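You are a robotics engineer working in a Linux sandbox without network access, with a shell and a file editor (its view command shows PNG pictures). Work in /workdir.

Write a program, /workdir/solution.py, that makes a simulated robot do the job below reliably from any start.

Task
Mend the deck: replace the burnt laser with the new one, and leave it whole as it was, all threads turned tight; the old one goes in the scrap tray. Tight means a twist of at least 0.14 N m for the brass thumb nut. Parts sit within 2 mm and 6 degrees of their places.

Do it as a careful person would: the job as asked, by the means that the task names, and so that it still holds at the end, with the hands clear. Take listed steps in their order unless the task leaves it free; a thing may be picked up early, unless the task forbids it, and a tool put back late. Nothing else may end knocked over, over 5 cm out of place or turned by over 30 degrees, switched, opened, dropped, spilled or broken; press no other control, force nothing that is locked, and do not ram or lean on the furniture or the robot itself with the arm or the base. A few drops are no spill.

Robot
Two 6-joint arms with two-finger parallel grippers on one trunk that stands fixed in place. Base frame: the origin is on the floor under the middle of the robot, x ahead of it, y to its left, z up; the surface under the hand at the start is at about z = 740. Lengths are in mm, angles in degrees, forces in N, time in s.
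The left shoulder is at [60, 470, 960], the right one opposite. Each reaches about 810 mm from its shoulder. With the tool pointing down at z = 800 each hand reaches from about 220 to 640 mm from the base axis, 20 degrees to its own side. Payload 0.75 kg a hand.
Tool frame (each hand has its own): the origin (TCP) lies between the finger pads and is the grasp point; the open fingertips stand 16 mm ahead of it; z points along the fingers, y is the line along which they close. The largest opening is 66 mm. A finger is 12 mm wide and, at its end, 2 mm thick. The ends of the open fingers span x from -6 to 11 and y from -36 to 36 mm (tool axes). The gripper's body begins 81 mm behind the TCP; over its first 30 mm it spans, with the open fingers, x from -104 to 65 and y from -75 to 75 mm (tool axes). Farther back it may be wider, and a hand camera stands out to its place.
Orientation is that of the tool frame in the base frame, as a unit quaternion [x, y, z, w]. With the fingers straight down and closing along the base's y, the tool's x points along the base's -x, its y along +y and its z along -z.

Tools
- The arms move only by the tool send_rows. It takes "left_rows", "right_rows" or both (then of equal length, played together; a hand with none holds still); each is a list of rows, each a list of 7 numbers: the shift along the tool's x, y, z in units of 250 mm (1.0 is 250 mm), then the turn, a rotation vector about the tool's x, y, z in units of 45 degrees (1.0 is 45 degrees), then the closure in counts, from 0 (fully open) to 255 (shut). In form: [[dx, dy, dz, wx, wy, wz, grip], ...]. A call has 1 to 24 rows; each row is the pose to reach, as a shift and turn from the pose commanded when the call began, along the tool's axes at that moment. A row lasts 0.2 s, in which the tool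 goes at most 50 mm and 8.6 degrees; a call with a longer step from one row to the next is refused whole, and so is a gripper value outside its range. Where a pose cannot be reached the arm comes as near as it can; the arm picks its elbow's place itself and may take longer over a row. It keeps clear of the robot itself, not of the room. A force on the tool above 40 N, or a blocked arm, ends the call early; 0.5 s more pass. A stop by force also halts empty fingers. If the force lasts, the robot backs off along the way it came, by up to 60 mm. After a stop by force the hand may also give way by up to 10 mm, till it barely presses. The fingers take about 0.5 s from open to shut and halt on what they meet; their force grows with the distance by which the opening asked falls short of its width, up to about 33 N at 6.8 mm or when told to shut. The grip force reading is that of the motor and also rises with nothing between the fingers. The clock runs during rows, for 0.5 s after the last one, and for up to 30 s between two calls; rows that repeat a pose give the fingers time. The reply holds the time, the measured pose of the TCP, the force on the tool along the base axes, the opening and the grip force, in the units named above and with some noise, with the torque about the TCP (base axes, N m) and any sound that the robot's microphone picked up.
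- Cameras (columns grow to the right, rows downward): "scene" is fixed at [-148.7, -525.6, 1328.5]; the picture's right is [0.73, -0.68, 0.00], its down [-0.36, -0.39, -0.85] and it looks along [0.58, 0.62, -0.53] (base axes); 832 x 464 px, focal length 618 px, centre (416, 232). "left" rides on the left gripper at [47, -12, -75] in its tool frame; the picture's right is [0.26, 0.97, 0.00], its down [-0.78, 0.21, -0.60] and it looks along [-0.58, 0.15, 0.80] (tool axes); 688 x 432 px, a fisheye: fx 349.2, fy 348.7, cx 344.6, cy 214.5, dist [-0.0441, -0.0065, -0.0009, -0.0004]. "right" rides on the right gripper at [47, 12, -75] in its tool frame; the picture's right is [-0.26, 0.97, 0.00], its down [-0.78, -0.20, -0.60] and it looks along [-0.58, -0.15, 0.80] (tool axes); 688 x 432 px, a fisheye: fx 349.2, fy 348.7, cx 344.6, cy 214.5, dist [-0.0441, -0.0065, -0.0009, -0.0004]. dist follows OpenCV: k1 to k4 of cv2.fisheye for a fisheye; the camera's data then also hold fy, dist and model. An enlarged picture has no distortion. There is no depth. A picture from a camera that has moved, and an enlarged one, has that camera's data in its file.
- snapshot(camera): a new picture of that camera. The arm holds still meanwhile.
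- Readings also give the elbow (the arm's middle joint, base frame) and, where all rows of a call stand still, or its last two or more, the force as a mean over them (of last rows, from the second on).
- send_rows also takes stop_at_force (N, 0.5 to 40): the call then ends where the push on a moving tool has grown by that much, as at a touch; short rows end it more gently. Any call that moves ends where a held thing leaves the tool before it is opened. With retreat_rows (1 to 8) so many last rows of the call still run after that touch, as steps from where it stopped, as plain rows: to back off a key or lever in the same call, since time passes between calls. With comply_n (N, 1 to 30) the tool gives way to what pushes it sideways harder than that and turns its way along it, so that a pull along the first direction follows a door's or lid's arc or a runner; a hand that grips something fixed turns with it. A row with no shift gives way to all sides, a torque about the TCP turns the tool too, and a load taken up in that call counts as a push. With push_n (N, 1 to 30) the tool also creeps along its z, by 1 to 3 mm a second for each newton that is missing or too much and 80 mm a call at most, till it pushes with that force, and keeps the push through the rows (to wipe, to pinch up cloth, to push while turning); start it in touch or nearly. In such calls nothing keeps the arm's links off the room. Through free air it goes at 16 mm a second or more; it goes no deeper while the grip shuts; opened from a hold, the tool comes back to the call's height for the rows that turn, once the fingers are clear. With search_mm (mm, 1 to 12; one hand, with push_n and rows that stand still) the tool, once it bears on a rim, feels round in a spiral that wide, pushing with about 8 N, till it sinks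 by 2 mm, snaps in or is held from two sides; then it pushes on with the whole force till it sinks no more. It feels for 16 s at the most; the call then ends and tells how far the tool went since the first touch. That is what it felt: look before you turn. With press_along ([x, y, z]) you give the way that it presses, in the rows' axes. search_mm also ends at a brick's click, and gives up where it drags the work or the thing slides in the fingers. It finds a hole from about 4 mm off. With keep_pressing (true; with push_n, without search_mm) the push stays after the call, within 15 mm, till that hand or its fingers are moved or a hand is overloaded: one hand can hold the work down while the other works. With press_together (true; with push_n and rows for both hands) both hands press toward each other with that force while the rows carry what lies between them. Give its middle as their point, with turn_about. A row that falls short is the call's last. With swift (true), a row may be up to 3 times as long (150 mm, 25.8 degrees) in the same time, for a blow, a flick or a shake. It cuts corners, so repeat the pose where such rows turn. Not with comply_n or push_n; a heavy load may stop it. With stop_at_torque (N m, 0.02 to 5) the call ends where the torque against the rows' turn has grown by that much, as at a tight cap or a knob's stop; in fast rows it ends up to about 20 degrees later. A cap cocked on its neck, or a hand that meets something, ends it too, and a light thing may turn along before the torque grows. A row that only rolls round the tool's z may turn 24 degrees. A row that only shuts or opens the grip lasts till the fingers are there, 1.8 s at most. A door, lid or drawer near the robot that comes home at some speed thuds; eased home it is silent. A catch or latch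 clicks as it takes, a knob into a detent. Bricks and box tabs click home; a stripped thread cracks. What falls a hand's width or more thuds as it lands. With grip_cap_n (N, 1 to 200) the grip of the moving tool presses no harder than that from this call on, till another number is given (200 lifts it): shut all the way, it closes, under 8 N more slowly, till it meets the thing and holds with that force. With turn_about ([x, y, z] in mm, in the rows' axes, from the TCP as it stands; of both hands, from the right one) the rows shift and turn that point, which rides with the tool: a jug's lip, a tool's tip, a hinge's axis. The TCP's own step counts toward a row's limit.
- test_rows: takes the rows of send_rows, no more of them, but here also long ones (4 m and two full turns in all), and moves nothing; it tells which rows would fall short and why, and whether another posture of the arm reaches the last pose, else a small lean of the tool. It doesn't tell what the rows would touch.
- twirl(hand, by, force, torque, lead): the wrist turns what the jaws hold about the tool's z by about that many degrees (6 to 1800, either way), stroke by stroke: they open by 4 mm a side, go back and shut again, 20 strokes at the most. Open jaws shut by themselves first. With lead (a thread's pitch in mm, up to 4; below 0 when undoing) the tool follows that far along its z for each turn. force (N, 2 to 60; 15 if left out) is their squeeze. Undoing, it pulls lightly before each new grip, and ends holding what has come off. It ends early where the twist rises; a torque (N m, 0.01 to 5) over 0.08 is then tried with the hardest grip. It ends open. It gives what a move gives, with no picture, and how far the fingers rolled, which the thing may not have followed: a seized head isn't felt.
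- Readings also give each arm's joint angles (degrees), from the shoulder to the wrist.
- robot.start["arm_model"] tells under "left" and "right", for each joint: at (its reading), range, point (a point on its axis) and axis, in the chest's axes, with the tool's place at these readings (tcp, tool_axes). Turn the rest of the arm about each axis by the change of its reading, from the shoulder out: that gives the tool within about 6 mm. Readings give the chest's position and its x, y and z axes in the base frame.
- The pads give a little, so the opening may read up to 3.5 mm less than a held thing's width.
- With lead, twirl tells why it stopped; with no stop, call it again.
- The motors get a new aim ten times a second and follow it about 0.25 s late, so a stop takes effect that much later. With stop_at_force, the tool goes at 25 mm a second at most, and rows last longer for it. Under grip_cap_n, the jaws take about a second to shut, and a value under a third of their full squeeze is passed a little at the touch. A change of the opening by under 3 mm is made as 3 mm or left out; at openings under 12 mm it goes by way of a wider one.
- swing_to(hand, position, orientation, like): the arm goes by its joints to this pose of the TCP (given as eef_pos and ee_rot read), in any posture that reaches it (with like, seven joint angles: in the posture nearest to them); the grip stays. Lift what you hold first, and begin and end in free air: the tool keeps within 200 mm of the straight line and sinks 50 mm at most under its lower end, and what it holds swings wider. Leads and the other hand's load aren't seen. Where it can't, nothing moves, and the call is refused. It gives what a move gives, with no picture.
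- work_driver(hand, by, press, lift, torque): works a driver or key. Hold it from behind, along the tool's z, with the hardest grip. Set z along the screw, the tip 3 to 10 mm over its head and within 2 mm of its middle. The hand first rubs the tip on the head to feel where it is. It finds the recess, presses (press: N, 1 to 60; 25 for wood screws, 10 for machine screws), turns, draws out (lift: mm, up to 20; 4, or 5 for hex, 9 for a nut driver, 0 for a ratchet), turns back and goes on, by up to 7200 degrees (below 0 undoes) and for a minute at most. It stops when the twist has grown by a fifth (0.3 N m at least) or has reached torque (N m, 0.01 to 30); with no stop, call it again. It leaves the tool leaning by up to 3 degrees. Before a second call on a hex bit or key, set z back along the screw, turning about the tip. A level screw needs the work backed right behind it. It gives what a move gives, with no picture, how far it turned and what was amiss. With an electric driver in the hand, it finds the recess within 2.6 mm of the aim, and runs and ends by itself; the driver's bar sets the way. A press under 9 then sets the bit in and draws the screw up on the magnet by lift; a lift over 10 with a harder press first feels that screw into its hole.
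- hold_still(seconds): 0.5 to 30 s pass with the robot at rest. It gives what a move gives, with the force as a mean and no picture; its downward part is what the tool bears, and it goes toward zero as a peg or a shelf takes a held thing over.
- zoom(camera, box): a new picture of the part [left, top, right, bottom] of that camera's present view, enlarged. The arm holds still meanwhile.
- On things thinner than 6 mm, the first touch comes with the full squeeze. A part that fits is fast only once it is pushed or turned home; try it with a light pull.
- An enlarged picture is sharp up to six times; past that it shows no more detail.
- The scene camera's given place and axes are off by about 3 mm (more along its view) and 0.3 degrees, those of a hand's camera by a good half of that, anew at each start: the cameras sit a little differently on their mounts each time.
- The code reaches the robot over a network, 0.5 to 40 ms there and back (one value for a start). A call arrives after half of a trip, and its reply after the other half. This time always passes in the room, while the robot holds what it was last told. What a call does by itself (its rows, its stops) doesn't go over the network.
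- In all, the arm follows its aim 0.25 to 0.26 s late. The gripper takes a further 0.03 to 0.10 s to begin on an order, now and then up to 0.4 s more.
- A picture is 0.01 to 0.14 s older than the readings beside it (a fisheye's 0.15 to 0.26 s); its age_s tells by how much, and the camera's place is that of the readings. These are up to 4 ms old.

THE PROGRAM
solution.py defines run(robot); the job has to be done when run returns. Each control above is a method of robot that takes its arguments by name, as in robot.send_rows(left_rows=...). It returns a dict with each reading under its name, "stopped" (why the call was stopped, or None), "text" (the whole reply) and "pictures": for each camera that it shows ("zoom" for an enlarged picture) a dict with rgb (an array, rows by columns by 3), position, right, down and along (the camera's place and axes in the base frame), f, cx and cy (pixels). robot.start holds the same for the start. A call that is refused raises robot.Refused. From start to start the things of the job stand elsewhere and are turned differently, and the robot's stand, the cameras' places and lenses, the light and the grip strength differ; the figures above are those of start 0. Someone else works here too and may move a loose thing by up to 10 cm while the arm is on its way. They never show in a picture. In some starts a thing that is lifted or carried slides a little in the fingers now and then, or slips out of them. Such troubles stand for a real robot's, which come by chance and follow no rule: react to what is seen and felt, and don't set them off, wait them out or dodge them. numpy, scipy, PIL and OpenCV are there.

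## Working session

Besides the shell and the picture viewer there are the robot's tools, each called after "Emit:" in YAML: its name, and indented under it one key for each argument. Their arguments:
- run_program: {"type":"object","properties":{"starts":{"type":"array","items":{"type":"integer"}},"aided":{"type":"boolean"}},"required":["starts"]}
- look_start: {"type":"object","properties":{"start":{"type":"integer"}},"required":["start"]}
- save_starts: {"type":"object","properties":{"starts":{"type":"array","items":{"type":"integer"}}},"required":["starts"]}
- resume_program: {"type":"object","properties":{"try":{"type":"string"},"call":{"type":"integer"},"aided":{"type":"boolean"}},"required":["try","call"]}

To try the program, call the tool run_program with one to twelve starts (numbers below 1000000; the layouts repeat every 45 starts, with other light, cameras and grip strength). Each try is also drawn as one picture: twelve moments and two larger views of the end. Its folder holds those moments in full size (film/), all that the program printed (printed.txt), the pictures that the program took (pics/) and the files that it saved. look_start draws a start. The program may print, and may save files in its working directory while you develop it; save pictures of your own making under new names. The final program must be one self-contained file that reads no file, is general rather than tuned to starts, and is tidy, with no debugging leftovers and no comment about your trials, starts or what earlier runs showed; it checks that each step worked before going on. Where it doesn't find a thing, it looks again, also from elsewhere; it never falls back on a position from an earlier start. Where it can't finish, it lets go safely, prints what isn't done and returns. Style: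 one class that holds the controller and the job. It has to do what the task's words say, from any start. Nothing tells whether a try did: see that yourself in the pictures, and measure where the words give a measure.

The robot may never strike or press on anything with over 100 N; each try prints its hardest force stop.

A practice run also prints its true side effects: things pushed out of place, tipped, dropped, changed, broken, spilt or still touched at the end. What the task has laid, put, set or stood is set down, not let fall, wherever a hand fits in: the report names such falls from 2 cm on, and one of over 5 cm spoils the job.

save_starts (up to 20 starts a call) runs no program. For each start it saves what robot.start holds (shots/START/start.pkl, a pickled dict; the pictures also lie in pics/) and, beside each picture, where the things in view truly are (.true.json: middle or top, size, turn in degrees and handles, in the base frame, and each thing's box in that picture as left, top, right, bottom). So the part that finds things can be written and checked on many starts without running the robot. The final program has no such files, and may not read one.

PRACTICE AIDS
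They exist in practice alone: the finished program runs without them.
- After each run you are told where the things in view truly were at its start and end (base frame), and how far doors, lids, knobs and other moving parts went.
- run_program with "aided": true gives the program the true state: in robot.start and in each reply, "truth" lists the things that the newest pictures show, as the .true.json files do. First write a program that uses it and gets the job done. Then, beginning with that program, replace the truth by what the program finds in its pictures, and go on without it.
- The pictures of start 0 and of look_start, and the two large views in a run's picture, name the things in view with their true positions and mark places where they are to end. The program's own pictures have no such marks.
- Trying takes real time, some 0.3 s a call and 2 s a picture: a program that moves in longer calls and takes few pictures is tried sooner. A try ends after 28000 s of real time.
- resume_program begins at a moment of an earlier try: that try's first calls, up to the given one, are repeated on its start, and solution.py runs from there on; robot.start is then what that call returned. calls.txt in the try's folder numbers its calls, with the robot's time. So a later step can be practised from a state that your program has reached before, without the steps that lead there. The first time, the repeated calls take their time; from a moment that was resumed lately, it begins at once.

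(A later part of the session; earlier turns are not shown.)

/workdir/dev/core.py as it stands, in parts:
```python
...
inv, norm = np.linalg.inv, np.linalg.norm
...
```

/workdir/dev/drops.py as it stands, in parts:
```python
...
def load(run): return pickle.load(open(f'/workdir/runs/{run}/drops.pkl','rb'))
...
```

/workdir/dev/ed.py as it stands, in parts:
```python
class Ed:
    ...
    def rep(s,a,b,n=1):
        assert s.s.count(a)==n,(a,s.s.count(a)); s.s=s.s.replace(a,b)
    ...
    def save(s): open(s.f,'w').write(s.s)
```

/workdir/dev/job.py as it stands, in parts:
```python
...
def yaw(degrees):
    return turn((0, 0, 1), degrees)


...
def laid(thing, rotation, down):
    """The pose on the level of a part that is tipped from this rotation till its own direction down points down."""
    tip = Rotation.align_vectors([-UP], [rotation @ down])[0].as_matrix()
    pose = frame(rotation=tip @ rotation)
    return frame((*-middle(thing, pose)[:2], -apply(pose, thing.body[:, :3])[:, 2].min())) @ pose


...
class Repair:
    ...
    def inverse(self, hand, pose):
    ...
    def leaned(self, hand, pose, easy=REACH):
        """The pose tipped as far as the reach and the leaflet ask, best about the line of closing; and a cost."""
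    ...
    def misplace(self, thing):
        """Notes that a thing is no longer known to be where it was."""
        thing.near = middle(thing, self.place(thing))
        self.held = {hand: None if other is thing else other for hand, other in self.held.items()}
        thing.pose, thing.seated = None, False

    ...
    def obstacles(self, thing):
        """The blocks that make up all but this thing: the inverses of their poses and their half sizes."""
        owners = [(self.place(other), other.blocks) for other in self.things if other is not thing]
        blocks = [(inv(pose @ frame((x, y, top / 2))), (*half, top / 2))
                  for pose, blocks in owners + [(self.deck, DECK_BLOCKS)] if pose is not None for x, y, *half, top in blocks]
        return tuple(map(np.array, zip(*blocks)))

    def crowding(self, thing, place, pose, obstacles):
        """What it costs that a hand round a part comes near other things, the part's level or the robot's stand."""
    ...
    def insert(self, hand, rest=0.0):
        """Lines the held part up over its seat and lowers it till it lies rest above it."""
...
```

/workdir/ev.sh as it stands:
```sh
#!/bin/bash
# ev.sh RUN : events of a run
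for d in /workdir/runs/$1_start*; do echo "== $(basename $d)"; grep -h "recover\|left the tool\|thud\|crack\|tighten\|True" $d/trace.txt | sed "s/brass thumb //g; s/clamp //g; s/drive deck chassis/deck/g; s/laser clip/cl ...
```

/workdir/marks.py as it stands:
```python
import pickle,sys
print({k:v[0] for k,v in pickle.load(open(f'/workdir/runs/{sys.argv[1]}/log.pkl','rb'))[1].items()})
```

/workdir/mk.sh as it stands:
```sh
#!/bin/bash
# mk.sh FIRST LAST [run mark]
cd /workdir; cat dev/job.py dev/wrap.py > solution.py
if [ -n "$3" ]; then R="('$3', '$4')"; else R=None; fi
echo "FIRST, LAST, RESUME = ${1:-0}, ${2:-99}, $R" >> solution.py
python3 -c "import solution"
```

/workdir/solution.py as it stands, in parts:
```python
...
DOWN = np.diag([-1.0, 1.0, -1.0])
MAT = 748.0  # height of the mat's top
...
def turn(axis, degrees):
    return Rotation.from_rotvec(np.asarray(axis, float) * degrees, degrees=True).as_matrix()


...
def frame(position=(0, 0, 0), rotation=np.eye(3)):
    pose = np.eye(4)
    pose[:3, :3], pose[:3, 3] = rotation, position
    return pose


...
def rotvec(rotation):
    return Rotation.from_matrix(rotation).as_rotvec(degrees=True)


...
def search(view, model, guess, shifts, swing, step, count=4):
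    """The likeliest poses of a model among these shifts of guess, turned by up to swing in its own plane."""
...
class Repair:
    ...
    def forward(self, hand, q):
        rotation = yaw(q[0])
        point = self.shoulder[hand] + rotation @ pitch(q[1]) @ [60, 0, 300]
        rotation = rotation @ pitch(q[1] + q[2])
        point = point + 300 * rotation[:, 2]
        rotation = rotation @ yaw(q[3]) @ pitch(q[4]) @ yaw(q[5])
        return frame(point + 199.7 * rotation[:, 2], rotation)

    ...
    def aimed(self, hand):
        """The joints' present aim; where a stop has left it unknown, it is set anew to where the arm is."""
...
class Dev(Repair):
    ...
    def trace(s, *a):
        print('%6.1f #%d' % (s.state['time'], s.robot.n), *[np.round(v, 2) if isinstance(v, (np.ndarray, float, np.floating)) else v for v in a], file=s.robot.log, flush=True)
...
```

```bash
cd /workdir && cat dev/ed.py && cat dev/e19.py && python3 - <<'E'
import sys; sys.path.insert(0,'dev')
from ed import Ed
e=Ed()
e.rep('''            choices = []
            for angle in range(-180, 180, 20):
                place = spot @ laid(self.burnt, yaw(angle) @ self.place(self.burnt)[:3, :3], down)
                pose, cost = self.leaned(hand, place @ inv(hold))
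                if pose is not None:
                    choices.append((cost + .05 * abs(self.inverse(hand, pose)[5] - 180 * 0) + self.crowding(self.burnt, place, pose, self.obstacles(self.burnt)), pose))
''','''            choices, obstacles = [], self.obstacles(self.burnt)
            for angle in range(-180, 180, 10):
                place = spot @ laid(self.burnt, yaw(angle) @ self.place(self.burnt)[:3, :3], down)
                pose, cost = self.leaned(hand, place @ inv(hold))
                if pose is not None:
                    cost += self.crowding(self.burnt, place, pose, obstacles) + .03 * abs(angle)
                    choices.append((cost, pose))
''')
e.rep('''            if thing.pose is not None and not thing.seated:
                self.misplace(thing)
            raise''','''            if self.setbacks and thing.pose is not None and not thing.seated:
                self.misplace(thing)
            raise''')
e.save()
E
./mk.sh 0 99
```

```text
class Ed:
    def __init__(s,f='/workdir/dev/job.py'): s.f=f; s.s=open(f).read()
    def rep(s,a,b,n=1):
        assert s.s.count(a)==n,(a,s.s.count(a)); s.s=s.s.replace(a,b)
    def fn(s,name,new):
        """replace a whole function/method"""
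        import re
        m=re.search(r'^( *)def %s\('%name,s.s,re.M); assert m,name
        ind=m[1]; e=re.search(r'\n\n+(?=%s\S)'%(' {0,%d}'%len(ind)),s.s[m.start():])
        end=m.start()+e.start() if e else len(s.s)
        if new is None: s.s=s.s[:m.start()]+s.s[m.start()+e.end():]
        else: s.s=s.s[:m.start()]+new.strip('\n')+s.s[end:]
    def before(s,name,new):
        import re
        m=re.search(r'^( *)def %s\('%name,s.s,re.M); assert m,name
        s.s=s.s[:m.start()]+new.strip('\n')+('\n\n' if m[1] else '\n\n\n')+s.s[m.start():]
    def save(s): open(s.f,'w').write(s.s)
def TRUTH(d, thing):
    t = d.robot.r.snapshot(camera='scene')['truth'] + d.robot.r.snapshot(camera='right')['truth']; d.robot.n += 2
    t = [x for x in t if 'centre' in x and (thing.name if 'laser' in thing.name else thing.name.split()[-1]) in x['name']]
    if thing.round:
        other = d.place(d.nuts[thing is d.nuts[0]])
        t = [x for x in t if other is None or norm(x['centre'][:2] - other[:2, 3]) > 12]
    return t[0] if t else None
def MAIN(d):
    rng = np.random.default_rng(SEED); data = []
    hand = 'right'
    for thing, N in PLAN(d):
        try:
            d.fetch(thing, hand)
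            for k in range(N):
                at = d.deck[:3, 3] + [rng.uniform(-75, 55), rng.uniform(-100, 0), 0]
                if k % 4 == 3: at[1] -= 70
                R = yaw(rng.uniform(-60, 120)) @ turn((0, 1, 0), rng.uniform(-30, 30) * (k % 2) * (thing is not d.bridge)) @ DOWN
                d.travel(hand, frame(at, R), 105)
                d.held[hand], thing.pose, thing.seated = None, None, False
                try: d.jaws(hand, 66)
                except RuntimeError as e: pass
                v = d.vantage(hand, frame(at), 200) @ frame((45, 0, 0))
                d.travel(hand, v, 200)
                try: d.see_deck(hand)
                except RuntimeError: pass
                t = TRUTH(d, thing); d.overview(hand); n0 = d.robot.n; tiles = []
                for s in grid(70, 70).reshape(-1, 3):
                    c = frame((*(at + s)[:2], MAT)); d.zoom(hand, apply(c, corners([35 + max(thing.half)] * 2, 45)), 4); tiles.append((d.robot.n, c[:3, 3]))
                data.append(dict(name=thing.name, truth=t, wide=n0, tiles=tiles, at=at, blue=d.blue)); pickle.dump(data, open('drops.pkl', 'wb'))
                d.trace('DROP', thing.name, t and (np.array(t['centre']) - d.deck[:3, 3], t['yaw'], t.get('tilt')))
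                for attempt in range(3):
                    t = TRUTH(d, thing)
                    if t is None: raise RuntimeError('unseen')
                    a = (t['yaw'] + 90 + (90 if thing is not d.clip else 0) + (90 * attempt if 'laser' in thing.name else 0)) if not thing.round else 60 * attempt
                    G = frame(np.add(t['centre'], [0, 0, 13 + 3 * (thing is d.bridge)]), yaw((a + 60) % 180 - 60) @ DOWN) @ frame((-2.5, 0, 0))
                    d.grip[hand] = 255 * (1 - (34 if thing.round or thing is d.clip else 54) / 66)
                    d.travel(hand, G); d.glide(hand, raised(G, 30), 15); d.glide(hand, G, 5); d.jaws(hand, 0)
                    ok = any(-2.5 < d.width(hand) - w < 1 for w in (*(2 * np.array(thing.half)), thing.top))
                    if not ok: d.jaws(hand, d.width(hand) + 14)
                    d.rise(hand)
                    if ok and d.width(hand) > 8: break
                else: raise RuntimeError('no repick')
        except (RuntimeError, d.robot.Refused) as e:
            d.trace('FAIL', e); d.held[hand] = None; d.rise(hand)
```

Emit:
run_program:
  starts: [71,67,73,69]
  aided: true

```text
start 71: the program ran to its end; ended at 872 s after 681 calls; force stops 0; side effects: none; picture: runs/043_start71/film.png
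truly, at the start (base frame, mm): new laser middle [387.0, -167.0, 756.0], turned 5.0 degrees; clamp bridge middle [465.0, -40.0, 798.0], turned -90.0 degrees; laser clip middle [465.0, -76.0, 782.0], turned -90.0 degrees; brass thumb nut middle [465.0, 30.0, 808.0], turned -90.0 degrees; brass thumb nut middle [465.0, -110.0, 808.0], turned -90.0 degrees; burnt laser middle [465.0, -66.0, 776.0], turned -90.0 degrees; scrap tray top [513.0, 113.0, 752.0], turned -167.0 degrees; scrap tray middle [513.0, 113.0, 759.0], turned -167.0 degrees; blue job tray middle [425.0, -40.0, 767.0], turned -90.0 degrees; drive deck chassis middle [465.0, -40.0, 779.0], turned -90.0 degrees; leaflet middle [680.0, -40.0, 873.0], turned -90.0 degrees
truly, at the end (base frame, mm): new laser middle [463.0, -65.0, 776.0], turned -89.0 degrees; clamp bridge middle [463.0, -39.0, 798.0], turned -89.0 degrees; laser clip middle [463.0, -76.0, 782.0], turned 91.0 degrees; brass thumb nut middle [462.0, 30.0, 808.0], turned -9.0 degrees; brass thumb nut middle [463.0, -110.0, 808.0], turned 1.0 degrees; burnt laser middle [514.0, 113.0, 760.0], turned -91.0 degrees; scrap tray top [513.0, 113.0, 752.0], turned -167.0 degrees; scrap tray middle [513.0, 113.0, 759.0], turned -167.0 degrees; white parts box inner wall middle [372.0, -750.0, 741.0], turned to 0.0 degrees (shut 90.0, open 0.0); blue job tray middle [425.0, -40.0, 767.0], turned -90.0 degrees; drive deck chassis middle [463.0, -40.0, 779.0], turned -89.0 degrees
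truly, parts that move: white parts box inner wall turns from 90 (shut) to 0 (open) degrees: 0 at the start, 0 to 0 on the way, 0 at the end; white parts box wall top turns from 90 (shut) to 0 (open) degrees: -0 at the start, -0 to -0 on the way, -0 at the end
383 s: the clip is not where it was
The deck is mended.

start 67: the program ran to its end; ended at 832 s after 658 calls; force stops 0; side effects: none; picture: runs/043_start67/film.png
truly, at the start (base frame, mm): new laser middle [514.0, -268.0, 756.0], turned -85.0 degrees; clamp bridge middle [515.0, -90.0, 798.0], turned -90.0 degrees; laser clip middle [515.0, -126.0, 782.0], turned -90.0 degrees; brass thumb nut middle [515.0, -20.0, 808.0], turned -90.0 degrees; brass thumb nut middle [515.0, -160.0, 808.0], turned -90.0 degrees; burnt laser middle [515.0, -116.0, 776.0], turned -90.0 degrees; scrap tray top [530.0, 125.0, 752.0], turned -90.0 degrees; scrap tray middle [530.0, 125.0, 759.0], turned -90.0 degrees; blue job tray middle [475.0, -90.0, 767.0], turned -90.0 degrees; drive deck chassis middle [515.0, -90.0, 779.0], turned -90.0 degrees; leaflet middle [730.0, -90.0, 873.0], turned -90.0 degrees
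truly, at the end (base frame, mm): new laser middle [521.0, -118.0, 776.0], turned -89.0 degrees; clamp bridge middle [521.0, -92.0, 798.0], turned -89.0 degrees; laser clip middle [521.0, -128.0, 782.0], turned -89.0 degrees; brass thumb nut middle [519.0, -22.0, 808.0], turned -1.0 degrees; brass thumb nut middle [522.0, -162.0, 808.0], turned -11.0 degrees; burnt laser middle [530.0, 124.0, 760.0], turned -16.0 degrees; scrap tray top [530.0, 125.0, 752.0], turned -90.0 degrees; blue job tray middle [475.0, -90.0, 767.0], turned -90.0 degrees; scrap tray middle [530.0, 125.0, 759.0], turned -90.0 degrees; drive deck chassis middle [520.0, -92.0, 779.0], turned -89.0 degrees
The deck is mended.

start 73: the program ran to its end; ended at 858 s after 651 calls; force stops 0; side effects: none; picture: runs/043_start73/film.png
truly, at the start (base frame, mm): new laser middle [424.0, -299.0, 760.0], turned -105.0 degrees; clamp bridge middle [365.0, -90.0, 798.0], turned -90.0 degrees; laser clip middle [365.0, -126.0, 782.0], turned -90.0 degrees; brass thumb nut middle [365.0, -20.0, 808.0], turned -90.0 degrees; brass thumb nut middle [365.0, -160.0, 808.0], turned -90.0 degrees; burnt laser middle [365.0, -116.0, 776.0], turned -90.0 degrees; scrap tray top [380.0, 125.0, 752.0], turned -90.0 degrees; scrap tray middle [380.0, 125.0, 759.0], turned -90.0 degrees; drive deck chassis middle [365.0, -90.0, 779.0], turned -90.0 degrees; blue job tray middle [325.0, -90.0, 767.0], turned -90.0 degrees; leaflet middle [580.0, -90.0, 873.0], turned -90.0 degrees
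truly, at the end (base frame, mm): new laser middle [358.0, -121.0, 776.0], turned -90.0 degrees; clamp bridge middle [358.0, -95.0, 798.0], turned -90.0 degrees; laser clip middle [358.0, -131.0, 782.0], turned -90.0 degrees; brass thumb nut middle [358.0, -25.0, 808.0], turned -9.0 degrees; brass thumb nut middle [358.0, -165.0, 808.0], turned -12.0 degrees; burnt laser middle [380.0, 125.0, 760.0], turned -29.0 degrees; scrap tray top [380.0, 125.0, 752.0], turned -90.0 degrees; scrap tray middle [380.0, 125.0, 759.0], turned -90.0 degrees; drive deck chassis middle [358.0, -95.0, 779.0], turned -90.0 degrees; blue job tray middle [325.0, -90.0, 767.0], turned -90.0 degrees; leaflet middle [580.0, -90.0, 873.0], turned -90.0 degrees
truly, parts that move: white parts box inner wall turns from 90 (shut) to 0 (open) degrees: 0 at the start, 0 to 0 on the way, 0 at the end; white parts box wall top turns from 90 (shut) to 0 (open) degrees: -0 at the start, -0 to -0 on the way, -0 at the end
296 s: the burnt laser slipped from the right hand
511 s: the bridge slipped from the right hand
The deck is mended.

start 69: the program ran to its end; ended at 635 s after 401 calls; force stops 0; side effects: none; picture: runs/043_start69/film.png
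truly, at the start (base frame, mm): new laser middle [408.0, -196.0, 760.0], turned -179.0 degrees; clamp bridge middle [365.0, 10.0, 798.0], turned -90.0 degrees; laser clip middle [365.0, -26.0, 782.0], turned -90.0 degrees; brass thumb nut middle [365.0, 80.0, 808.0], turned -90.0 degrees; brass thumb nut middle [365.0, -60.0, 808.0], turned -90.0 degrees; burnt laser middle [365.0, -16.0, 776.0], turned -90.0 degrees; scrap tray top [380.0, 225.0, 752.0], turned -90.0 degrees; scrap tray middle [380.0, 225.0, 759.0], turned -90.0 degrees; drive deck chassis middle [365.0, 10.0, 779.0], turned -90.0 degrees; blue job tray middle [325.0, 10.0, 767.0], turned -90.0 degrees; leaflet middle [580.0, 10.0, 873.0], turned -90.0 degrees
truly, at the end (base frame, mm): new laser middle [361.0, -14.0, 776.0], turned -89.0 degrees; clamp bridge middle [270.0, 204.0, 756.0], turned -89.0 degrees; laser clip middle [226.0, -51.0, 755.0], turned -109.0 degrees; brass thumb nut middle [318.0, 132.0, 755.0], turned 17.0 degrees; brass thumb nut middle [339.0, -119.0, 755.0], turned 24.0 degrees; burnt laser middle [380.0, 224.0, 760.0], turned -89.0 degrees; scrap tray top [380.0, 225.0, 752.0], turned -90.0 degrees; scrap tray middle [380.0, 225.0, 759.0], turned -90.0 degrees; white parts box inner wall middle [272.0, -700.0, 741.0], turned to 0.0 degrees (shut 90.0, open 0.0); white parts box wall top middle [272.0, -725.0, 741.0], turned to -0.0 degrees (shut 90.0, open 0.0); white parts box left front ear middle [381.0, -748.0, 741.0], turned to -0.0 degrees (shut 90.0, open 0.0); white parts box front wall middle [272.0, -751.0, 741.0], turned to -0.0 degrees (shut 90.0, open 0.0)
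truly, parts that move: white parts box inner wall turns from 90 (shut) to 0 (open) degrees: 0 at the start, 0 to 0 on the way, 0 at the end; white parts box wall top turns from 90 (shut) to 0 (open) degrees: -0 at the start, -0 to -0 on the way, -0 at the end; white parts box left front ear turns from 90 (shut) to 0 (open) degrees: -0 at the start, -0 to -0 on the way, -0 at the end; white parts box front wall turns from 90 (shut) to 0 (open) degrees: -0 at the start, -0 to -0 on the way, -0 at the end
372 s: the clip is not where it was
444 s: the right arm fell short of its goal
492 s: the left arm fell short of its goal
534 s: the right arm fell short of its goal
580 s: the left arm fell short of its goal
629 s: the left arm fell short of its goal
Not done: fit the clip; fit the bridge; fasten the right nut; fasten the left nut; push the deck back
```

```bash
cd /workdir && ./ev.sh 043 200; grep -n "install clip" -A60 runs/043_start69/trace.txt | cut -c1-250; grep -n "take_off clip" -A22 runs/043_start69/trace.txt | cut -c1-250
```

```text
== 043_start67
 635.7 #507 stroke 2187.86 20.8 -0.13 75.03 True
 651.8 #527 tighten 0.05 0.29 [0.11 0.2  0.23 0.11 0.24 0.28 0.29 0.3 ] 20.3 -0.3
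 778.4 #609 stroke 2190.94 20.3 -0.14 73.87 True
 800.8 #638 tighten 0.03 0.29 [0.16 0.22 0.17 0.18 0.24 0.2  0.18 0.16 0.11 0.1  0.18 0.22 0.25 0.32 0.29] 20.3 -0.1
== 043_start69
 371.5 #293 !!!!! recover [(new laser, [361, -14, 776], -89, 0), (bridge, [270, 204, 756], -89, 0), (clip, [226, -51, 755], -109, 0), (nut, [318, 132, 755], 17, 0), (nut, [339, -119, 755], 24, 0), (bu
 444.2 #323 !!!!! recover [(new laser, [361, -14, 776], -89, 0), (bridge, [270, 204, 756], -89, 0), (clip, [226, -51, 755], -109, 0), (nut, [318, 132, 755], 17, 0), (nut, [339, -119, 755], 24, 0), (bu
 491.8 #342 !!!!! recover [(new laser, [361, -14, 776], -89, 0), (bridge, [270, 204, 756], -89, 0), (clip, [226, -51, 755], -109, 0), (nut, [318, 132, 755], 17, 0), (nut, [339, -119, 755], 24, 0), (bu
 533.5 #360 !!!!! recover [(new laser, [361, -14, 776], -89, 0), (bridge, [270, 204, 756], -89, 0), (clip, [226, -51, 755], -109, 0), (nut, [318, 132, 755], 17, 0), (nut, [339, -119, 755], 24, 0), (bu
 580.2 #379 !!!!! recover [(new laser, [361, -14, 776], -89, 0), (bridge, [270, 204, 756], -89, 0), (clip, [226, -51, 755], -109, 0), (nut, [318, 132, 755], 17, 0), (nut, [339, -119, 755], 24, 0), (bu
== 043_start71
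 383.2 #298 !!!!! recover [(new laser, [410, -69, 776], -90, 0), (bridge, [325, -233, 756], -90, 0), (clip, [399, -280, 754], -89, 0), (nut, [411, 78, 754], 23, 0), (nut, [453, -169, 754], 29, 0), (bu
 672.3 #517 stroke 2177.69 20.7 -0.14 74.92 True
 692.8 #543 tighten 0.01 0.31 [0.09 0.14 0.12 0.13 0.17 0.18 0.26 0.11 0.07 0.16 0.19 0.25 0.35 0.33] 20.2 4.1
 825.4 #640 stroke 2175.47 20.7 -0.14 75.31 True
 842.3 #662 tighten 0.04 0.3 [0.13 0.15 0.16 0.23 0.16 0.24 0.22 0.29 0.31 0.29] 20.7 0.9
== 043_start73
   #220 send_rows [stopped in row 3 (right hand): the held thing left the tool
 295.9 #220 !!!!! recover [(new laser, [424, -300, 760], -104, 10), (bridge, [297, -343, 756], 180, 0), (clip, [325, -265, 755], -90, 0), (nut, [284, -211, 755], 25, 0), (nut, [339, -220, 755], 27, 0)
   #393 send_rows [stopped in row 5 (right hand): the held thing left the tool
 511.3 #393 !!!!! recover [(new laser, [362, -118, 776], -91, 0), (bridge, [297, -333, 756], 178, 0), (clip, [362, -129, 782], -90, 0), (nut, [284, -211, 755], 25, 0), (nut, [339, -220, 755], 27, 0), 
 683.8 #512 stroke 2206.4 20.2 -0.15 74.27 True
 702 #535 tighten 0.04 0.29 [0.06 0.12 0.17 0.2  0.23 0.23 0.24 0.28 0.3  0.29] 20.6 -0.8
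 836 #627 stroke 2179.64 20.6 -0.16 73.99 True
 851.7 #648 tighten 0.04 0.3 [0.25 0.23 0.22 0.18 0.22 0.28 0.34 0.29] 20.6 1.9
145: 364.9 #286 ===== install clip
146- 364.9 #286 grasp clip [(11, 'left', np.float64(6.0)), (0, 'right', np.float64(0.0))]
147- 368.7 #290 see clip 0.88 [ 1.94 -0.1   0.27] [-0.25 -0.29  0.24]
148- 371.5 #293 see clip 0.0 [ 0.37 -0.38 -0.19] [-0.01  0.01 -0.34]
149- 371.5 #293 !!!!! recover [('new laser', [361.0, -14.0, 776.0], -89.0, 0), ('clamp bridge', [270.0, 204.0, 756.0], -89.0, 0), ('laser clip', [226.0, -51.0, 755.0], -109.0, 0), ('brass thumb nut', [318.0, 132.0, 755.0], 17.0, 0), ('brass thumb nut
150- 388.3 #305 examine clip [ 268.93 -115.31  763.  ] 0.13 [246.43 -82.58 777.34] 25.3
151- 421.9 #318 examine clip [229.5 -55.  768. ] 0.68 [229.07 -45.44 755.18] 1.78
152- 421.9 #318 grasp clip [(28, 'left', np.float64(2.0)), (27, 'right', np.float64(2.0))]
153- 442.1 #321 see clip 0.86 [ 0.11  0.09 -0.39] [-0.28  0.59 -0.57]
154-   #322 send_rows ["right hand out of reach, approached as far as the arm can: row 4 (row 4: the arm would meet the robot's body; short by 10.0 mm and 0.0 degrees)"]
155- 444.2 #323 !!!!! recover [('new laser', [361.0, -14.0, 776.0], -89.0, 0), ('clamp bridge', [270.0, 204.0, 756.0], -89.0, 0), ('laser clip', [226.0, -51.0, 755.0], -109.0, 0), ('brass thumb nut', [318.0, 132.0, 755.0], 17.0, 0), ('brass thumb nut
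156- 460.5 #336 examine clip [228.85 -45.49 763.  ] 0.69 [228.98 -45.28 755.63] 3.57
157- 460.5 #336 grasp clip [(36, 'left', np.float64(4.0)), (39, 'right', np.float64(4.0))]
158- 490.1 #340 see clip 0.79 [-1.45  4.03 -1.5 ] [ 0.3   0.52 -1.28]
159-   #341 send_rows ["left hand out of reach, approached as far as the arm can: row 2 (row 2: the arm would meet the robot's body; short by 5.0 mm and 0.0 degrees)"]
160- 491.8 #342 !!!!! recover [('new laser', [361.0, -14.0, 776.0], -89.0, 0), ('clamp bridge', [270.0, 204.0, 756.0], -89.0, 0), ('laser clip', [226.0, -51.0, 755.0], -109.0, 0), ('brass thumb nut', [318.0, 132.0, 755.0], 17.0, 0), ('brass thumb nut
161- 511.3 #355 examine clip [228.96 -49.42 763.  ] 0.68 [229.56 -45.06 755.04] 2.48
162- 511.3 #355 grasp clip [(40, 'left', np.float64(2.0)), (19, 'right', np.float64(2.0))]
163- 531.5 #358 see clip 0.83 [0.71 0.74 0.24] [0.77 0.38 0.89]
164-   #359 send_rows ["right hand out of reach, approached as far as the arm can: row 4 (row 4: the arm would meet the robot's body; short by 12.0 mm and 0.0 degrees)"]
165- 533.5 #360 !!!!! recover [('new laser', [361.0, -14.0, 776.0], -89.0, 0), ('clamp bridge', [270.0, 204.0, 756.0], -89.0, 0), ('laser clip', [226.0, -51.0, 755.0], -109.0, 0), ('brass thumb nut', [318.0, 132.0, 755.0], 17.0, 0), ('brass thumb nut
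166- 549.8 #373 examine clip [228.63 -45.43 763.  ] 0.67 [229.28 -45.72 755.62] 1.36
167- 549.8 #373 grasp clip [(29, 'left', np.float64(1.0)), (33, 'right', np.float64(1.0))]
168- 578.1 #377 see clip 0.77 [ 1.14 -3.27 -2.19] [ 0.63  0.01 -0.43]
169-   #378 send_rows ["left hand out of reach, approached as far as the arm can: row 3 (row 3: the arm would meet the robot's body; short by 11.0 mm and 0.0 degrees)"]
170- 580.2 #379 !!!!! recover [('new laser', [361.0, -14.0, 776.0], -89.0, 0), ('clamp bridge', [270.0, 204.0, 756.0], -89.0, 0), ('laser clip', [226.0, -51.0, 755.0], -109.0, 0), ('brass thumb nut', [318.0, 132.0, 755.0], 17.0, 0), ('brass thumb nut
171- 600.0 #392 examine clip [229.19 -49.27 763.  ] 0.68 [228.97 -44.9  754.95] 3.19
172- 600.0 #392 grasp clip [(31, 'left', np.float64(3.0)), (38, 'right', np.float64(3.0))]
173- 627.5 #396 see clip 0.82 [ 1.61 -4.21 -1.69] [-0.49 -0.63  0.37]
174-   #397 send_rows ["left hand out of reach, approached as far as the arm can: row 3 (row 3: the arm would meet the robot's body; short by 7.0 mm and 0.0 degrees)"]
175- 629.4 #398 ===== empty_hands
176- 629.4 #398 ===== withdraw
94: 253.0 #182 ===== take_off clip
95- 253.0 #182 grasp clip [(3, 'left', np.float64(0.0)), (0, 'right', np.float64(0.0))]
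96- 263.6 #187 deck right 8 0.73 [4.04 0.84 0.42] [-0.03 -0.14  0.86]
97- 263.6 #187     est [361.28  16.48] 0.69 true ([361.0, 11.0], 1.0) [-0.79  0.13 -0.16  3.27 -0.62 -0.21]
98- 266.0 #190 deck right 8 0.69 [-0.24  0.13 -0.29] [0.09 0.13 0.05]
99- 266.0 #190     est [361.71  16.67] 0.77 true ([361.0, 11.0], 1.0) [-0.77  0.2  -0.37  3.1  -0.49 -0.16]
100- 267.8 #191 settle 0 [-0.49  0.76 -0.16  0.22  0.16 -0.12]
101-   #192 send_rows ['heard: pop']
102- 269.4 #192 clasp clip 57.4
103- 271.7 #195 see clip 0.64 [ 0.27 -0.06  0.35] [-0.06  0.05  0.09]
104- 273.9 #198 spot clip [ 267. -116.] 0.83 0.0 0.15 14.57
105- 278.6 #201 put clip [ 0.42 -0.25 -0.07  0.    0.06 -0.17]
106- 282.4 #205 see clip 0.87 [0.45 0.43 0.05] [-0.38 -0.02 -0.07]
107- 282.4 #205 ===== scrap
108- 282.4 #205 grasp burnt laser [(0, 'left', np.float64(0.0)), (38, 'right', np.float64(0.0))]
109- 293.1 #210 deck left 8 0.74 [-0.47 -1.72  0.14] [ 0.03  0.07 -0.26]
110- 293.1 #210     est [362.98  15.57] 0.93 true ([361.0, 11.0], 1.0) [ 2.53 -0.85  1.15 -4.7   1.56  5.35]
111- 295.5 #213 deck left 8 0.69 [0.03 0.21 0.11] [ 0.06  0.   -0.  ]
112- 295.5 #213     est [363.15  15.39] 1.01 true ([361.0, 11.0], 1.0) [ 2.54 -0.79  1.05 -4.73  1.56  5.28]
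113- 300.6 #219 settle 5 [ 0.17 -0.13  0.78 -0.08  0.12 -0.1 ]
114- 302.2 #220 clasp burnt laser 30.8
115- 304.5 #223 see burnt laser 0.82 [ 0.28 -0.11 -0.26] [ 0.49 -0.27 -0.05]
116- 308.8 #227 see scrap tray 0.89 [ 3.46 -5.18 -0.55] [-0.01  0.01  0.34]
```

```bash
cd /workdir && grep -n "install clip" -A22 runs/043_start71/trace.txt | cut -c1-250; grep -n "take_off clip" -A18 runs/043_start71/trace.txt | cut -c1-250; grep -h "examine\|grasp\|spot\|put " runs/043_start73/trace.txt | cut -c1-200
```

```text
156: 376.6 #291 ===== install clip
157- 376.6 #291 grasp clip [(0, 'right', np.float64(0.0))]
158- 380.4 #295 see clip 0.87 [ 0.36 -0.43  0.44] [-0.42 -0.22  0.1 ]
159- 383.2 #298 see clip 0.0 0 0
160- 383.2 #298 !!!!! recover [('new laser', [410.0, -69.0, 776.0], -90.0, 0), ('clamp bridge', [325.0, -233.0, 756.0], -90.0, 0), ('laser clip', [399.0, -280.0, 754.0], -89.0, 0), ('brass thumb nut', [411.0, 78.0, 754.0], 23.0, 0), ('brass thumb nut
161- 400.9 #310 examine clip [ 418.43 -221.45  763.  ] 0.06 [ 417.62 -224.46  797.55] 49.38
162- 439.2 #323 examine clip [ 397.5 -282.5  768. ] 0.73 [ 402.42 -280.92  752.9 ] 2.06
163- 439.2 #323 grasp clip [(0, 'right', np.float64(2.0))]
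164- 464.3 #326 see clip 0.83 [ 1.45 -0.78  1.84] [ 0.16 -1.27  0.39]
165- 467.2 #329 see clip 0.85 [ 0.26  0.23 -0.78] [-0.08 -0.75 -0.15]
166- 470.4 #332 settle 2 [-0.39 -0.5  -0.86  0.23 -0.05  0.3 ]
167- 471.5 #333 clasp clip 57.5
168- 473.9 #336 see clip 0.75 [ 0.16 -0.95  1.77] [-0.3  -0.88 -0.24]
169- 486.2 #341 see clip 0.76 [-0.    0.26 -0.13] [ 0.78 -0.18 -0.22]
170- 486.2 #342 deck right 8 0.73 [ 0.49 -0.26 -0.23] [-0.12 -0.06  0.05]
171- 486.2 #342     est [411.8  -43.43] -1.13 true ([410.0, -43.0], 0.0) [ 0.5   0.46 -0.45 -2.06 -0.02  2.99]
172- 489.8 #345 deck right 8 0.69 [-0.17  0.43  0.27] [ 0.12 -0.01  0.08]
173- 489.8 #345     est [411.77 -43.48] -1.09 true ([410.0, -43.0], 0.0) [ 0.49  0.5  -0.5  -2.13  0.08  3.05]
174- 489.8 #346 see clip 0.69 [ 0.03  0.1  -0.05] [ 0.47 -0.54 -0.15]
175- 495.7 #354 settle 7 [ 0.48 -0.76 -0.27 -0.08  0.84  0.16]
176- 496.8 #356 deck right 8 0.68 [-0.26 -0.31 -0.39] [-0.12  0.05 -0.03]
177- 496.8 #356     est [411.77 -43.4 ] -1.08 true ([410.0, -43.0], 0.0) [ 0.48  0.46 -0.48 -2.09 -0.02  2.98]
178- 496.8 #357 see clip 0.69 [ 0.01  0.03 -0.04] [ 0.27 -0.26 -0.04]
102: 271.9 #195 ===== take_off clip
103- 271.9 #195 grasp clip [(23, 'left', np.float64(20.0)), (0, 'right', np.float64(0.0))]
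104- 276.1 #199 deck right 8 0.74 [1.09 0.01 0.34] [-0.03  0.02 -0.01]
105- 276.1 #199     est [412.47 -43.49] -1.06 true ([411.0, -43.0], 0.0) [ 0.59  0.45 -0.38 -2.24 -0.15  3.17]
106- 278.3 #202 deck right 8 0.7 [-0.02  0.16 -0.29] [-0.07 -0.06  0.  ]
107- 278.3 #202     est [412.44 -43.42] -1.03 true ([411.0, -43.0], 0.0) [ 0.54  0.4  -0.34 -2.13 -0.16  3.05]
108- 279.9 #203 settle 0 [-0.02  0.96 -1.47  0.04 -0.07 -0.26]
109- 281.5 #204 clasp clip 57.5
110-   #205 send_rows ['heard: pop']
111- 283.9 #207 see clip 0.65 [ 0.11 -0.38  0.28] [-0.29 -0.39 -0.15]
112- 286.1 #210 spot clip [ 417. -221.] -1.26 0.0 0.52 14.43
113- 290.9 #213 put clip [-0.43  0.63  0.12 -0.1  -0.08  0.36]
114- 294.3 #217 see clip 0.87 [ 0.71  0.52 -0.23] [-0.42 -0.22  0.22]
115- 294.3 #217 ===== scrap
116- 294.3 #217 grasp burnt laser [(29, 'left', np.float64(24.0)), (38, 'right', np.float64(0.0))]
117- 305.2 #222 deck left 8 0.71 [3.97 0.33 0.58] [-0.21 -0.44 -0.83]
118- 305.2 #222     est [412.66 -42.96] -1.14 true ([411.0, -43.0], 0.0) [-0.01  0.15 -0.1  -0.13 -0.42 -2.1 ]
119- 307.6 #225 deck left 8 0.68 [-0.44 -0.12 -0.09] [ 0.12 -0.02  0.08]
120- 307.6 #225     est [412.76 -43.12] -1.1 true ([411.0, -43.0], 0.0) [ 0.07  0.17 -0.12 -0.29 -0.45 -1.92]
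 113.6 #78 spot right nut [ 339. -221.] 0.53 0.0 0.31 17.59
 119.7 #81 put right nut [ 0.94  1.29  0.54  0.25 -0.24  0.03]
 218.3 #154 spot left nut [ 282. -212.] -1.82 0.0 0.21 11.79
 225.5 #157 put left nut [-0.76 -0.2   0.45  0.19 -0.06  0.  ]
 228.9 #161 grasp bridge [(17, 'left', np.float64(14.0)), (0, 'right', np.float64(0.0))]
 244.6 #177 spot bridge [ 294. -344.] -90.86 0.0 0.5 6.09
 252.2 #180 put bridge [-1.42 -0.62  0.13 -0.18  0.4  -0.11]
 255.6 #184 grasp clip [(27, 'left', np.float64(24.0)), (0, 'right', np.float64(0.0))]
 272.7 #199 spot clip [ 324. -266.] -0.76 0.0 0.44 14.32
 277.9 #202 put clip [-0.93 -0.37 -0.6  -0.11 -0.03 -0.45]
 281.4 #206 grasp burnt laser [(39, 'left', np.float64(24.0)), (38, 'right', np.float64(0.0))]
 313.8 #233 examine burnt laser [ 363.21 -119.67  763.  ] 0.79 [ 355.59 -120.85  783.54] 18.86
 313.8 #233 grasp burnt laser [(72, 'left', np.float64(33.0)), (59, 'right', np.float64(19.0))]
 350.7 #247 spot burnt laser [258.  43.] 50.67 0.0 0.45 7.38
 357.2 #250 put burnt laser [ 0.12  0.23  1.1   0.01  0.15 -0.09]
 360.6 #254 grasp burnt laser [(1, 'left', np.float64(1.0)), (39, 'right', np.float64(1.0))]
 396.7 #277 put burnt laser [-0.7   0.06 -0.32  0.04  0.08 -0.05]
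 400.1 #281 grasp new laser [(0, 'right', np.float64(4.0))]
 454.2 #334 grasp clip [(0, 'right', np.float64(1.0))]
 494.1 #380 grasp bridge [(0, 'right', np.float64(1.0))]
 528.3 #407 examine bridge [ 294.62 -342.67  763.  ] 0.74 [ 294.71 -332.52  757.11] 0.69
 528.3 #407 grasp bridge [(1, 'right', np.float64(1.0))]
 580.1 #444 grasp right nut [(0, 'right', np.float64(0.0))]
 704.2 #537 grasp left nut [(0, 'right', np.float64(0.0))]
```

```bash
cd /workdir && python3 marks.py 043_start69 && cat > dev/e20.py <<'E'
def MAIN(d):
    import re
    hand = 'right'
    for y in (0, -120, -240):
        for a in (-90, -45, 0, 45, 90, 135):
            res = []
            for lx, ly in ((0, 0), (0, 15), (0, 30), (0, -15), (15, 0), (-15, 0)):
                R = turn((0, 1, 0), ly) @ turn((1, 0, 0), lx) @ yaw(a) @ DOWN
                origin = inv(d.forward(hand, d.aimed(hand)))
                xs = np.arange(300, 140, -7)
                poses = [frame((x, y, MAT + 19), R) for x in xs]
                rows = [[*((origin @ p)[:3, 3] / 250), *(rotvec((origin @ p)[:3, :3]) / 45), 0] for p in poses]
                try:
                    t = d.robot.r.test_rows(right_rows=np.array(rows).tolist())['text']
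                except d.robot.Refused as e:
                    t = 'REFUSED ' + str(e)
                if not res and a == 0: print(t[:700])
                m = re.search(r'row (\d+)', t)
                res.append((int(xs[int(m[1]) - 1]) if m else 0, 'B' if 'body' in t else '-'))
            print(y, a, res)
E
./mk.sh 8 99 043_start69 "install clip"; cat dev/e20.py >> solution.py
```

```text
{'survey': 0, 'draw_near': 22, 'take_off right nut': 22, 'take_off left nut': 88, 'take_off bridge': 159, 'take_off clip': 182, 'scrap': 205, 'install new laser': 234, 'install clip': 286, 'recover 294': 294, 'recover 324': 324, 'recover 343': 343, 'recover 361': 361, 'recover 380': 380, 'empty_hands': 398, 'withdraw': 398}
```

Emit:
resume_program:
  try: "043_start69"
  call: 286
  aided: true

```text
start 69: the program ran to its end; ended at 365 s after 108 calls; force stops 0; side effects: none; picture: runs/044_start69/film.png
truly, at the start (base frame, mm): new laser middle [408.0, -196.0, 760.0], turned -179.0 degrees; clamp bridge middle [365.0, 10.0, 798.0], turned -90.0 degrees; laser clip middle [365.0, -26.0, 782.0], turned -90.0 degrees; brass thumb nut middle [365.0, 80.0, 808.0], turned -90.0 degrees; brass thumb nut middle [365.0, -60.0, 808.0], turned -90.0 degrees; burnt laser middle [365.0, -16.0, 776.0], turned -90.0 degrees; scrap tray top [380.0, 225.0, 752.0], turned -90.0 degrees; scrap tray middle [380.0, 225.0, 759.0], turned -90.0 degrees; drive deck chassis middle [365.0, 10.0, 779.0], turned -90.0 degrees; blue job tray middle [325.0, 10.0, 767.0], turned -90.0 degrees; leaflet middle [580.0, 10.0, 873.0], turned -90.0 degrees
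truly, at the end (base frame, mm): new laser middle [361.0, -14.0, 776.0], turned -89.0 degrees; clamp bridge middle [270.0, 204.0, 756.0], turned -89.0 degrees; laser clip middle [266.0, -121.0, 755.0], turned -89.0 degrees; brass thumb nut middle [318.0, 132.0, 755.0], turned 17.0 degrees; brass thumb nut middle [339.0, -119.0, 755.0], turned 24.0 degrees; burnt laser middle [380.0, 224.0, 760.0], turned -89.0 degrees; scrap tray top [380.0, 225.0, 752.0], turned -90.0 degrees; drive deck chassis middle [361.0, 11.0, 779.0], turned -89.0 degrees; blue job tray middle [325.0, 10.0, 767.0], turned -90.0 degrees; leaflet middle [580.0, 10.0, 873.0], turned -90.0 degrees; scrap tray middle [380.0, 225.0, 759.0], turned -90.0 degrees
truly, parts that move: white parts box inner wall turns from 90 (shut) to 0 (open) degrees: 0 at the start, 0 to 0 on the way, 0 at the end; white parts box wall top turns from 90 (shut) to 0 (open) degrees: -0 at the start, -0 to -0 on the way, -0 at the end; white parts box left front ear turns from 90 (shut) to 0 (open) degrees: -0 at the start, -0 to -0 on the way, -0 at the end; white parts box front wall turns from 90 (shut) to 0 (open) degrees: -0 at the start, -0 to -0 on the way, -0 at the end
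0 -90 [(300, '-'), (300, '-'), (300, '-'), (300, '-'), (300, '-'), (300, '-')]
0 -45 [(223, 'B'), (209, 'B'), (195, 'B'), (258, 'B'), (237, 'B'), (223, 'B')]
right hand would fall short: row 15, 16, 17, 18, 19, 20, 21, 22, 23 (row 15: the arm would meet the robot's body; short by 4.0 mm and 0.0 degrees; no clear posture reaches the last pose from here)
0 0 [(202, 'B'), (188, 'B'), (181, 'B'), (258, 'B'), (202, 'B'), (230, 'B')]
0 45 [(223, 'B'), (209, 'B'), (195, 'B'), (258, 'B'), (223, 'B'), (237, 'B')]
0 90 [(216, 'B'), (209, 'B'), (195, 'B'), (265, 'B'), (244, 'B'), (244, 'B')]
0 135 [(223, 'B'), (209, 'B'), (195, 'B'), (279, 'B'), (237, 'B'), (223, 'B')]
-120 -90 [(300, '-'), (300, '-'), (300, '-'), (300, '-'), (300, '-'), (300, '-')]
-120 -45 [(223, 'B'), (209, 'B'), (195, 'B'), (258, 'B'), (237, 'B'), (223, 'B')]
right hand would fall short: row 15, 16, 17, 18, 19, 20, 21, 22, 23 (row 15: the arm would meet the robot's body; short by 4.0 mm and 0.0 degrees; no clear posture reaches the last pose from here)
-120 0 [(202, 'B'), (188, 'B'), (181, 'B'), (258, 'B'), (202, 'B'), (230, 'B')]
-120 45 [(223, 'B'), (209, 'B'), (195, 'B'), (258, 'B'), (223, 'B'), (237, 'B')]
-120 90 [(216, 'B'), (209, 'B'), (195, 'B'), (265, 'B'), (244, 'B'), (244, 'B')]
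-120 135 [(223, 'B'), (209, 'B'), (195, 'B'), (279, 'B'), (237, 'B'), (223, 'B')]
-240 -90 [(300, '-'), (300, '-'), (300, '-'), (300, '-'), (300, '-'), (300, '-')]
-240 -45 [(223, 'B'), (209, 'B'), (195, 'B'), (258, 'B'), (237, 'B'), (223, 'B')]
right hand would fall short: row 15, 16, 17, 18, 19, 20, 21, 22, 23 (row 15: the arm would meet the robot's body; short by 4.0 mm and 0.0 degrees; no clear posture reaches the last pose from here)
-240 0 [(202, 'B'), (188, 'B'), (181, 'B'), (258, 'B'), (202, 'B'), (230, 'B')]
-240 45 [(223, 'B'), (209, 'B'), (195, 'B'), (258, 'B'), (223, 'B'), (237, 'B')]
-240 90 [(223, 'B'), (209, 'B'), (195, 'B'), (265, 'B'), (244, 'B'), (244, 'B')]
-240 135 [(223, 'B'), (209, 'B'), (195, 'B'), (279, 'B'), (237, 'B'), (223, 'B')]
```

```bash
cd /workdir && cat > dev/e20.py <<'E'
def MAIN(d):
    import re
    hand = 'right'; data = []
    y = -50
    for z in (10, 25, 45, 70, 100, 140, 200):
        for a in (-45, 0, 45, 70, 90, 135, 180):
            res = []
            for lx, ly in ((0, 0), (0, 10), (0, 20), (0, 32), (0, -10), (10, 0), (-10, 0), (25, 0), (-25, 0)):
                R = turn((0, 1, 0), ly) @ turn((1, 0, 0), lx) @ yaw(a) @ DOWN
                origin = inv(d.forward(hand, d.aimed(hand)))
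                xs = np.arange(290, 150, -6)
                poses = [frame((x, y, MAT + z), R) for x in xs]
                rows = [[*((origin @ p)[:3, 3] / 250), *(rotvec((origin @ p)[:3, :3]) / 45), 0] for p in poses]
                try:
                    t = d.robot.r.test_rows(right_rows=np.array(rows).tolist())['text']
                except d.robot.Refused as e:
                    t = 'REFUSED ' + str(e)
                m = re.search(r'row (\d+)', t)
                x = int(xs[int(m[1]) - 1]) if m else 0
                res.append(x if 'body' in t or not m else -1); data.append((z, a, lx, ly, x, t))
            d.trace(z, a, res)
    pickle.dump(data, open('guard.pkl', 'wb'))
E
./mk.sh 8 99 043_start69 "install clip"; cat dev/e20.py >> solution.py
```

```text
(no output)
```

Emit:
resume_program:
  try: "043_start69"
  call: 286

```text
start 69: the program ran to its end; ended at 366 s after 441 calls; force stops 0; side effects: none; picture: runs/045_start69/film.png
truly, at the start (base frame, mm): new laser middle [408.0, -196.0, 760.0], turned -179.0 degrees; clamp bridge middle [365.0, 10.0, 798.0], turned -90.0 degrees; laser clip middle [365.0, -26.0, 782.0], turned -90.0 degrees; brass thumb nut middle [365.0, 80.0, 808.0], turned -90.0 degrees; brass thumb nut middle [365.0, -60.0, 808.0], turned -90.0 degrees; burnt laser middle [365.0, -16.0, 776.0], turned -90.0 degrees; scrap tray top [380.0, 225.0, 752.0], turned -90.0 degrees; scrap tray middle [380.0, 225.0, 759.0], turned -90.0 degrees; drive deck chassis middle [365.0, 10.0, 779.0], turned -90.0 degrees; blue job tray middle [325.0, 10.0, 767.0], turned -90.0 degrees; leaflet middle [580.0, 10.0, 873.0], turned -90.0 degrees
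truly, at the end (base frame, mm): new laser middle [361.0, -14.0, 776.0], turned -89.0 degrees; clamp bridge middle [270.0, 204.0, 756.0], turned -89.0 degrees; laser clip middle [266.0, -121.0, 755.0], turned -89.0 degrees; brass thumb nut middle [318.0, 132.0, 755.0], turned 17.0 degrees; brass thumb nut middle [339.0, -119.0, 755.0], turned 24.0 degrees; burnt laser middle [380.0, 224.0, 760.0], turned -89.0 degrees; scrap tray top [380.0, 225.0, 752.0], turned -90.0 degrees; drive deck chassis middle [361.0, 11.0, 779.0], turned -89.0 degrees; blue job tray middle [325.0, 10.0, 767.0], turned -90.0 degrees; leaflet middle [580.0, 10.0, 873.0], turned -90.0 degrees; scrap tray middle [380.0, 225.0, 759.0], turned -90.0 degrees
```

```bash
cd /workdir && cut -c12- runs/045_start69/trace.txt
```

```text
 10 -45 [236, 212, 206, 194, 248, 236, 224, 236, 224]
 10 0 [230, 194, 182, 182, 254, 230, 236, 236, 236]
 10 45 [236, 218, 206, 194, 248, 230, 236, 230, 236]
 10 70 [248, 218, 206, 200, 260, 248, 248, 248, 248]
 10 90 [248, 212, 200, 194, 260, 248, 248, 248, 248]
 10 135 [236, 212, 206, 194, 272, 236, 230, 242, 266]
 10 180 [200, 188, 182, 176, 290, 200, 200, 212, 212]
 25 -45 [224, 212, 206, 200, 248, 224, 224, 236, 224]
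 25 0 [200, 194, 182, 188, 242, 200, 200, 200, 230]
 25 45 [224, 218, 206, 200, 248, 224, 224, 230, 236]
 25 70 [224, 218, 206, 200, 260, 224, 224, 224, 248]
 25 90 [218, 212, 200, 200, 260, 218, 218, 248, 248]
 25 135 [224, 212, 206, 194, 248, 224, 224, 236, 260]
 25 180 [200, 188, 182, 182, 206, 200, 200, 200, 200]
 45 -45 [218, 212, 200, 200, 230, 224, 218, 224, 218]
 45 0 [194, 188, 188, 188, 206, 200, 200, 200, 200]
 45 45 [224, 212, 200, 200, 230, 218, 224, 218, 224]
 45 70 [224, 212, 206, 200, 236, 224, 224, 224, 224]
 45 90 [218, 212, 200, 200, 224, 218, 218, 218, 218]
 45 135 [218, 212, 200, 194, 230, 224, 218, 224, 218]
 45 180 [194, 188, 182, 182, 206, 200, 200, 200, 200]
 70 -45 [206, 200, 200, 200, 212, 212, 206, 212, 206]
 70 0 [188, 182, 188, 188, 194, 188, 188, 194, 194]
 70 45 [206, 200, 200, 200, 212, 206, 212, 206, 212]
 70 70 [212, 206, 200, 200, 218, 212, 212, 212, 212]
 70 90 [206, 206, 200, 200, 212, 212, 212, 212, 212]
 70 135 [206, 200, 194, 194, 212, 212, 206, 212, 206]
 70 180 [188, 182, 182, 182, 188, 188, 188, 194, 194]
 100 -45 [194, 194, 170, 176, 194, 194, 194, 194, 188]
 100 0 [182, 182, 182, 182, 182, 182, 182, 182, 182]
 100 45 [194, 194, 170, 176, 194, 194, 194, 188, 194]
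 100 70 [194, 194, 164, 170, 194, 194, 194, 200, 200]
 100 90 [194, 194, 158, 164, 194, 194, 194, 194, 194]
 100 135 [188, 194, 188, 170, 188, 194, 188, 194, 164]
 100 180 [176, 176, 182, 182, 170, 176, 176, 182, 182]
 140 -45 [0, 0, 0, 0, 0, 0, 0, 0, 0]
 140 0 [0, 0, 0, 0, 0, 0, 0, 0, 0]
 140 45 [0, 0, 0, 0, 0, 0, 0, 0, 0]
 140 70 [0, 0, 0, 0, 0, 0, 0, 0, 0]
 140 90 [0, 0, 0, 0, 0, 0, 0, 0, 0]
 140 135 [0, 0, 0, 0, 0, 0, 0, 0, 0]
 140 180 [0, 0, 0, 0, 0, 0, 0, 0, 0]
 200 -45 [0, 0, 0, 0, 0, 0, 0, 0, 0]
 200 0 [0, 0, 0, 0, 0, 0, 0, 0, 0]
 200 45 [0, 0, 0, 0, 0, 0, 0, 0, 0]
 200 70 [0, 0, 0, 0, 0, 0, 0, 0, 0]
 200 90 [0, 0, 0, 0, 0, 0, 0, 0, 0]
 200 135 [0, 0, 0, 0, 0, 0, 0, 0, 0]
 200 180 [0, 0, 0, 0, 0, 0, 0, 0, 0]
```

```bash
cd /workdir && python3 - <<'E'
import sys,pickle,numpy as np
sys.path.insert(0,'dev')
from job import *
data=pickle.load(open('runs/045_start69/guard.pkl','rb'))
B=np.array([(0,0,-170,76),(0,-20,0,8),(0,20,0,8),(0,-22,-81,30),(0,22,-81,30)],float)
import collections
rows=collections.defaultdict(dict)
for z,a,lx,ly,x,t in data:
    if z>25: continue
    R=turn((0,1,0),ly)@turn((1,0,0),lx)@yaw(a)@DOWN
    lim=180-np.min((B[:,:3]@R.T)[:,0]-B[:,3])
    rows[a][lx,ly]=min(rows[a].get((lx,ly),99),round(lim-x-3))
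for a in rows: print(a,list(rows[a].values()))
print(list(rows[0]))
E
```

```text
-45 [17, 11, -8, -3, 35, 17, 29, 17, 29]
0 [23, 29, 13, -3, 29, 23, 17, 17, 17]
45 [17, 5, -8, -3, 35, 23, 17, 23, 17]
70 [5, 5, -3, 1, 23, 5, 5, 5, 5]
90 [5, 11, 4, 2, 23, 5, 5, 5, 5]
135 [17, 11, -8, 3, 11, 17, 23, 11, -13]
180 [53, 35, 13, 3, -7, 53, 53, 41, 41]
[(0, 0), (0, 10), (0, 20), (0, 32), (0, -10), (10, 0), (-10, 0), (25, 0), (-25, 0)]
```

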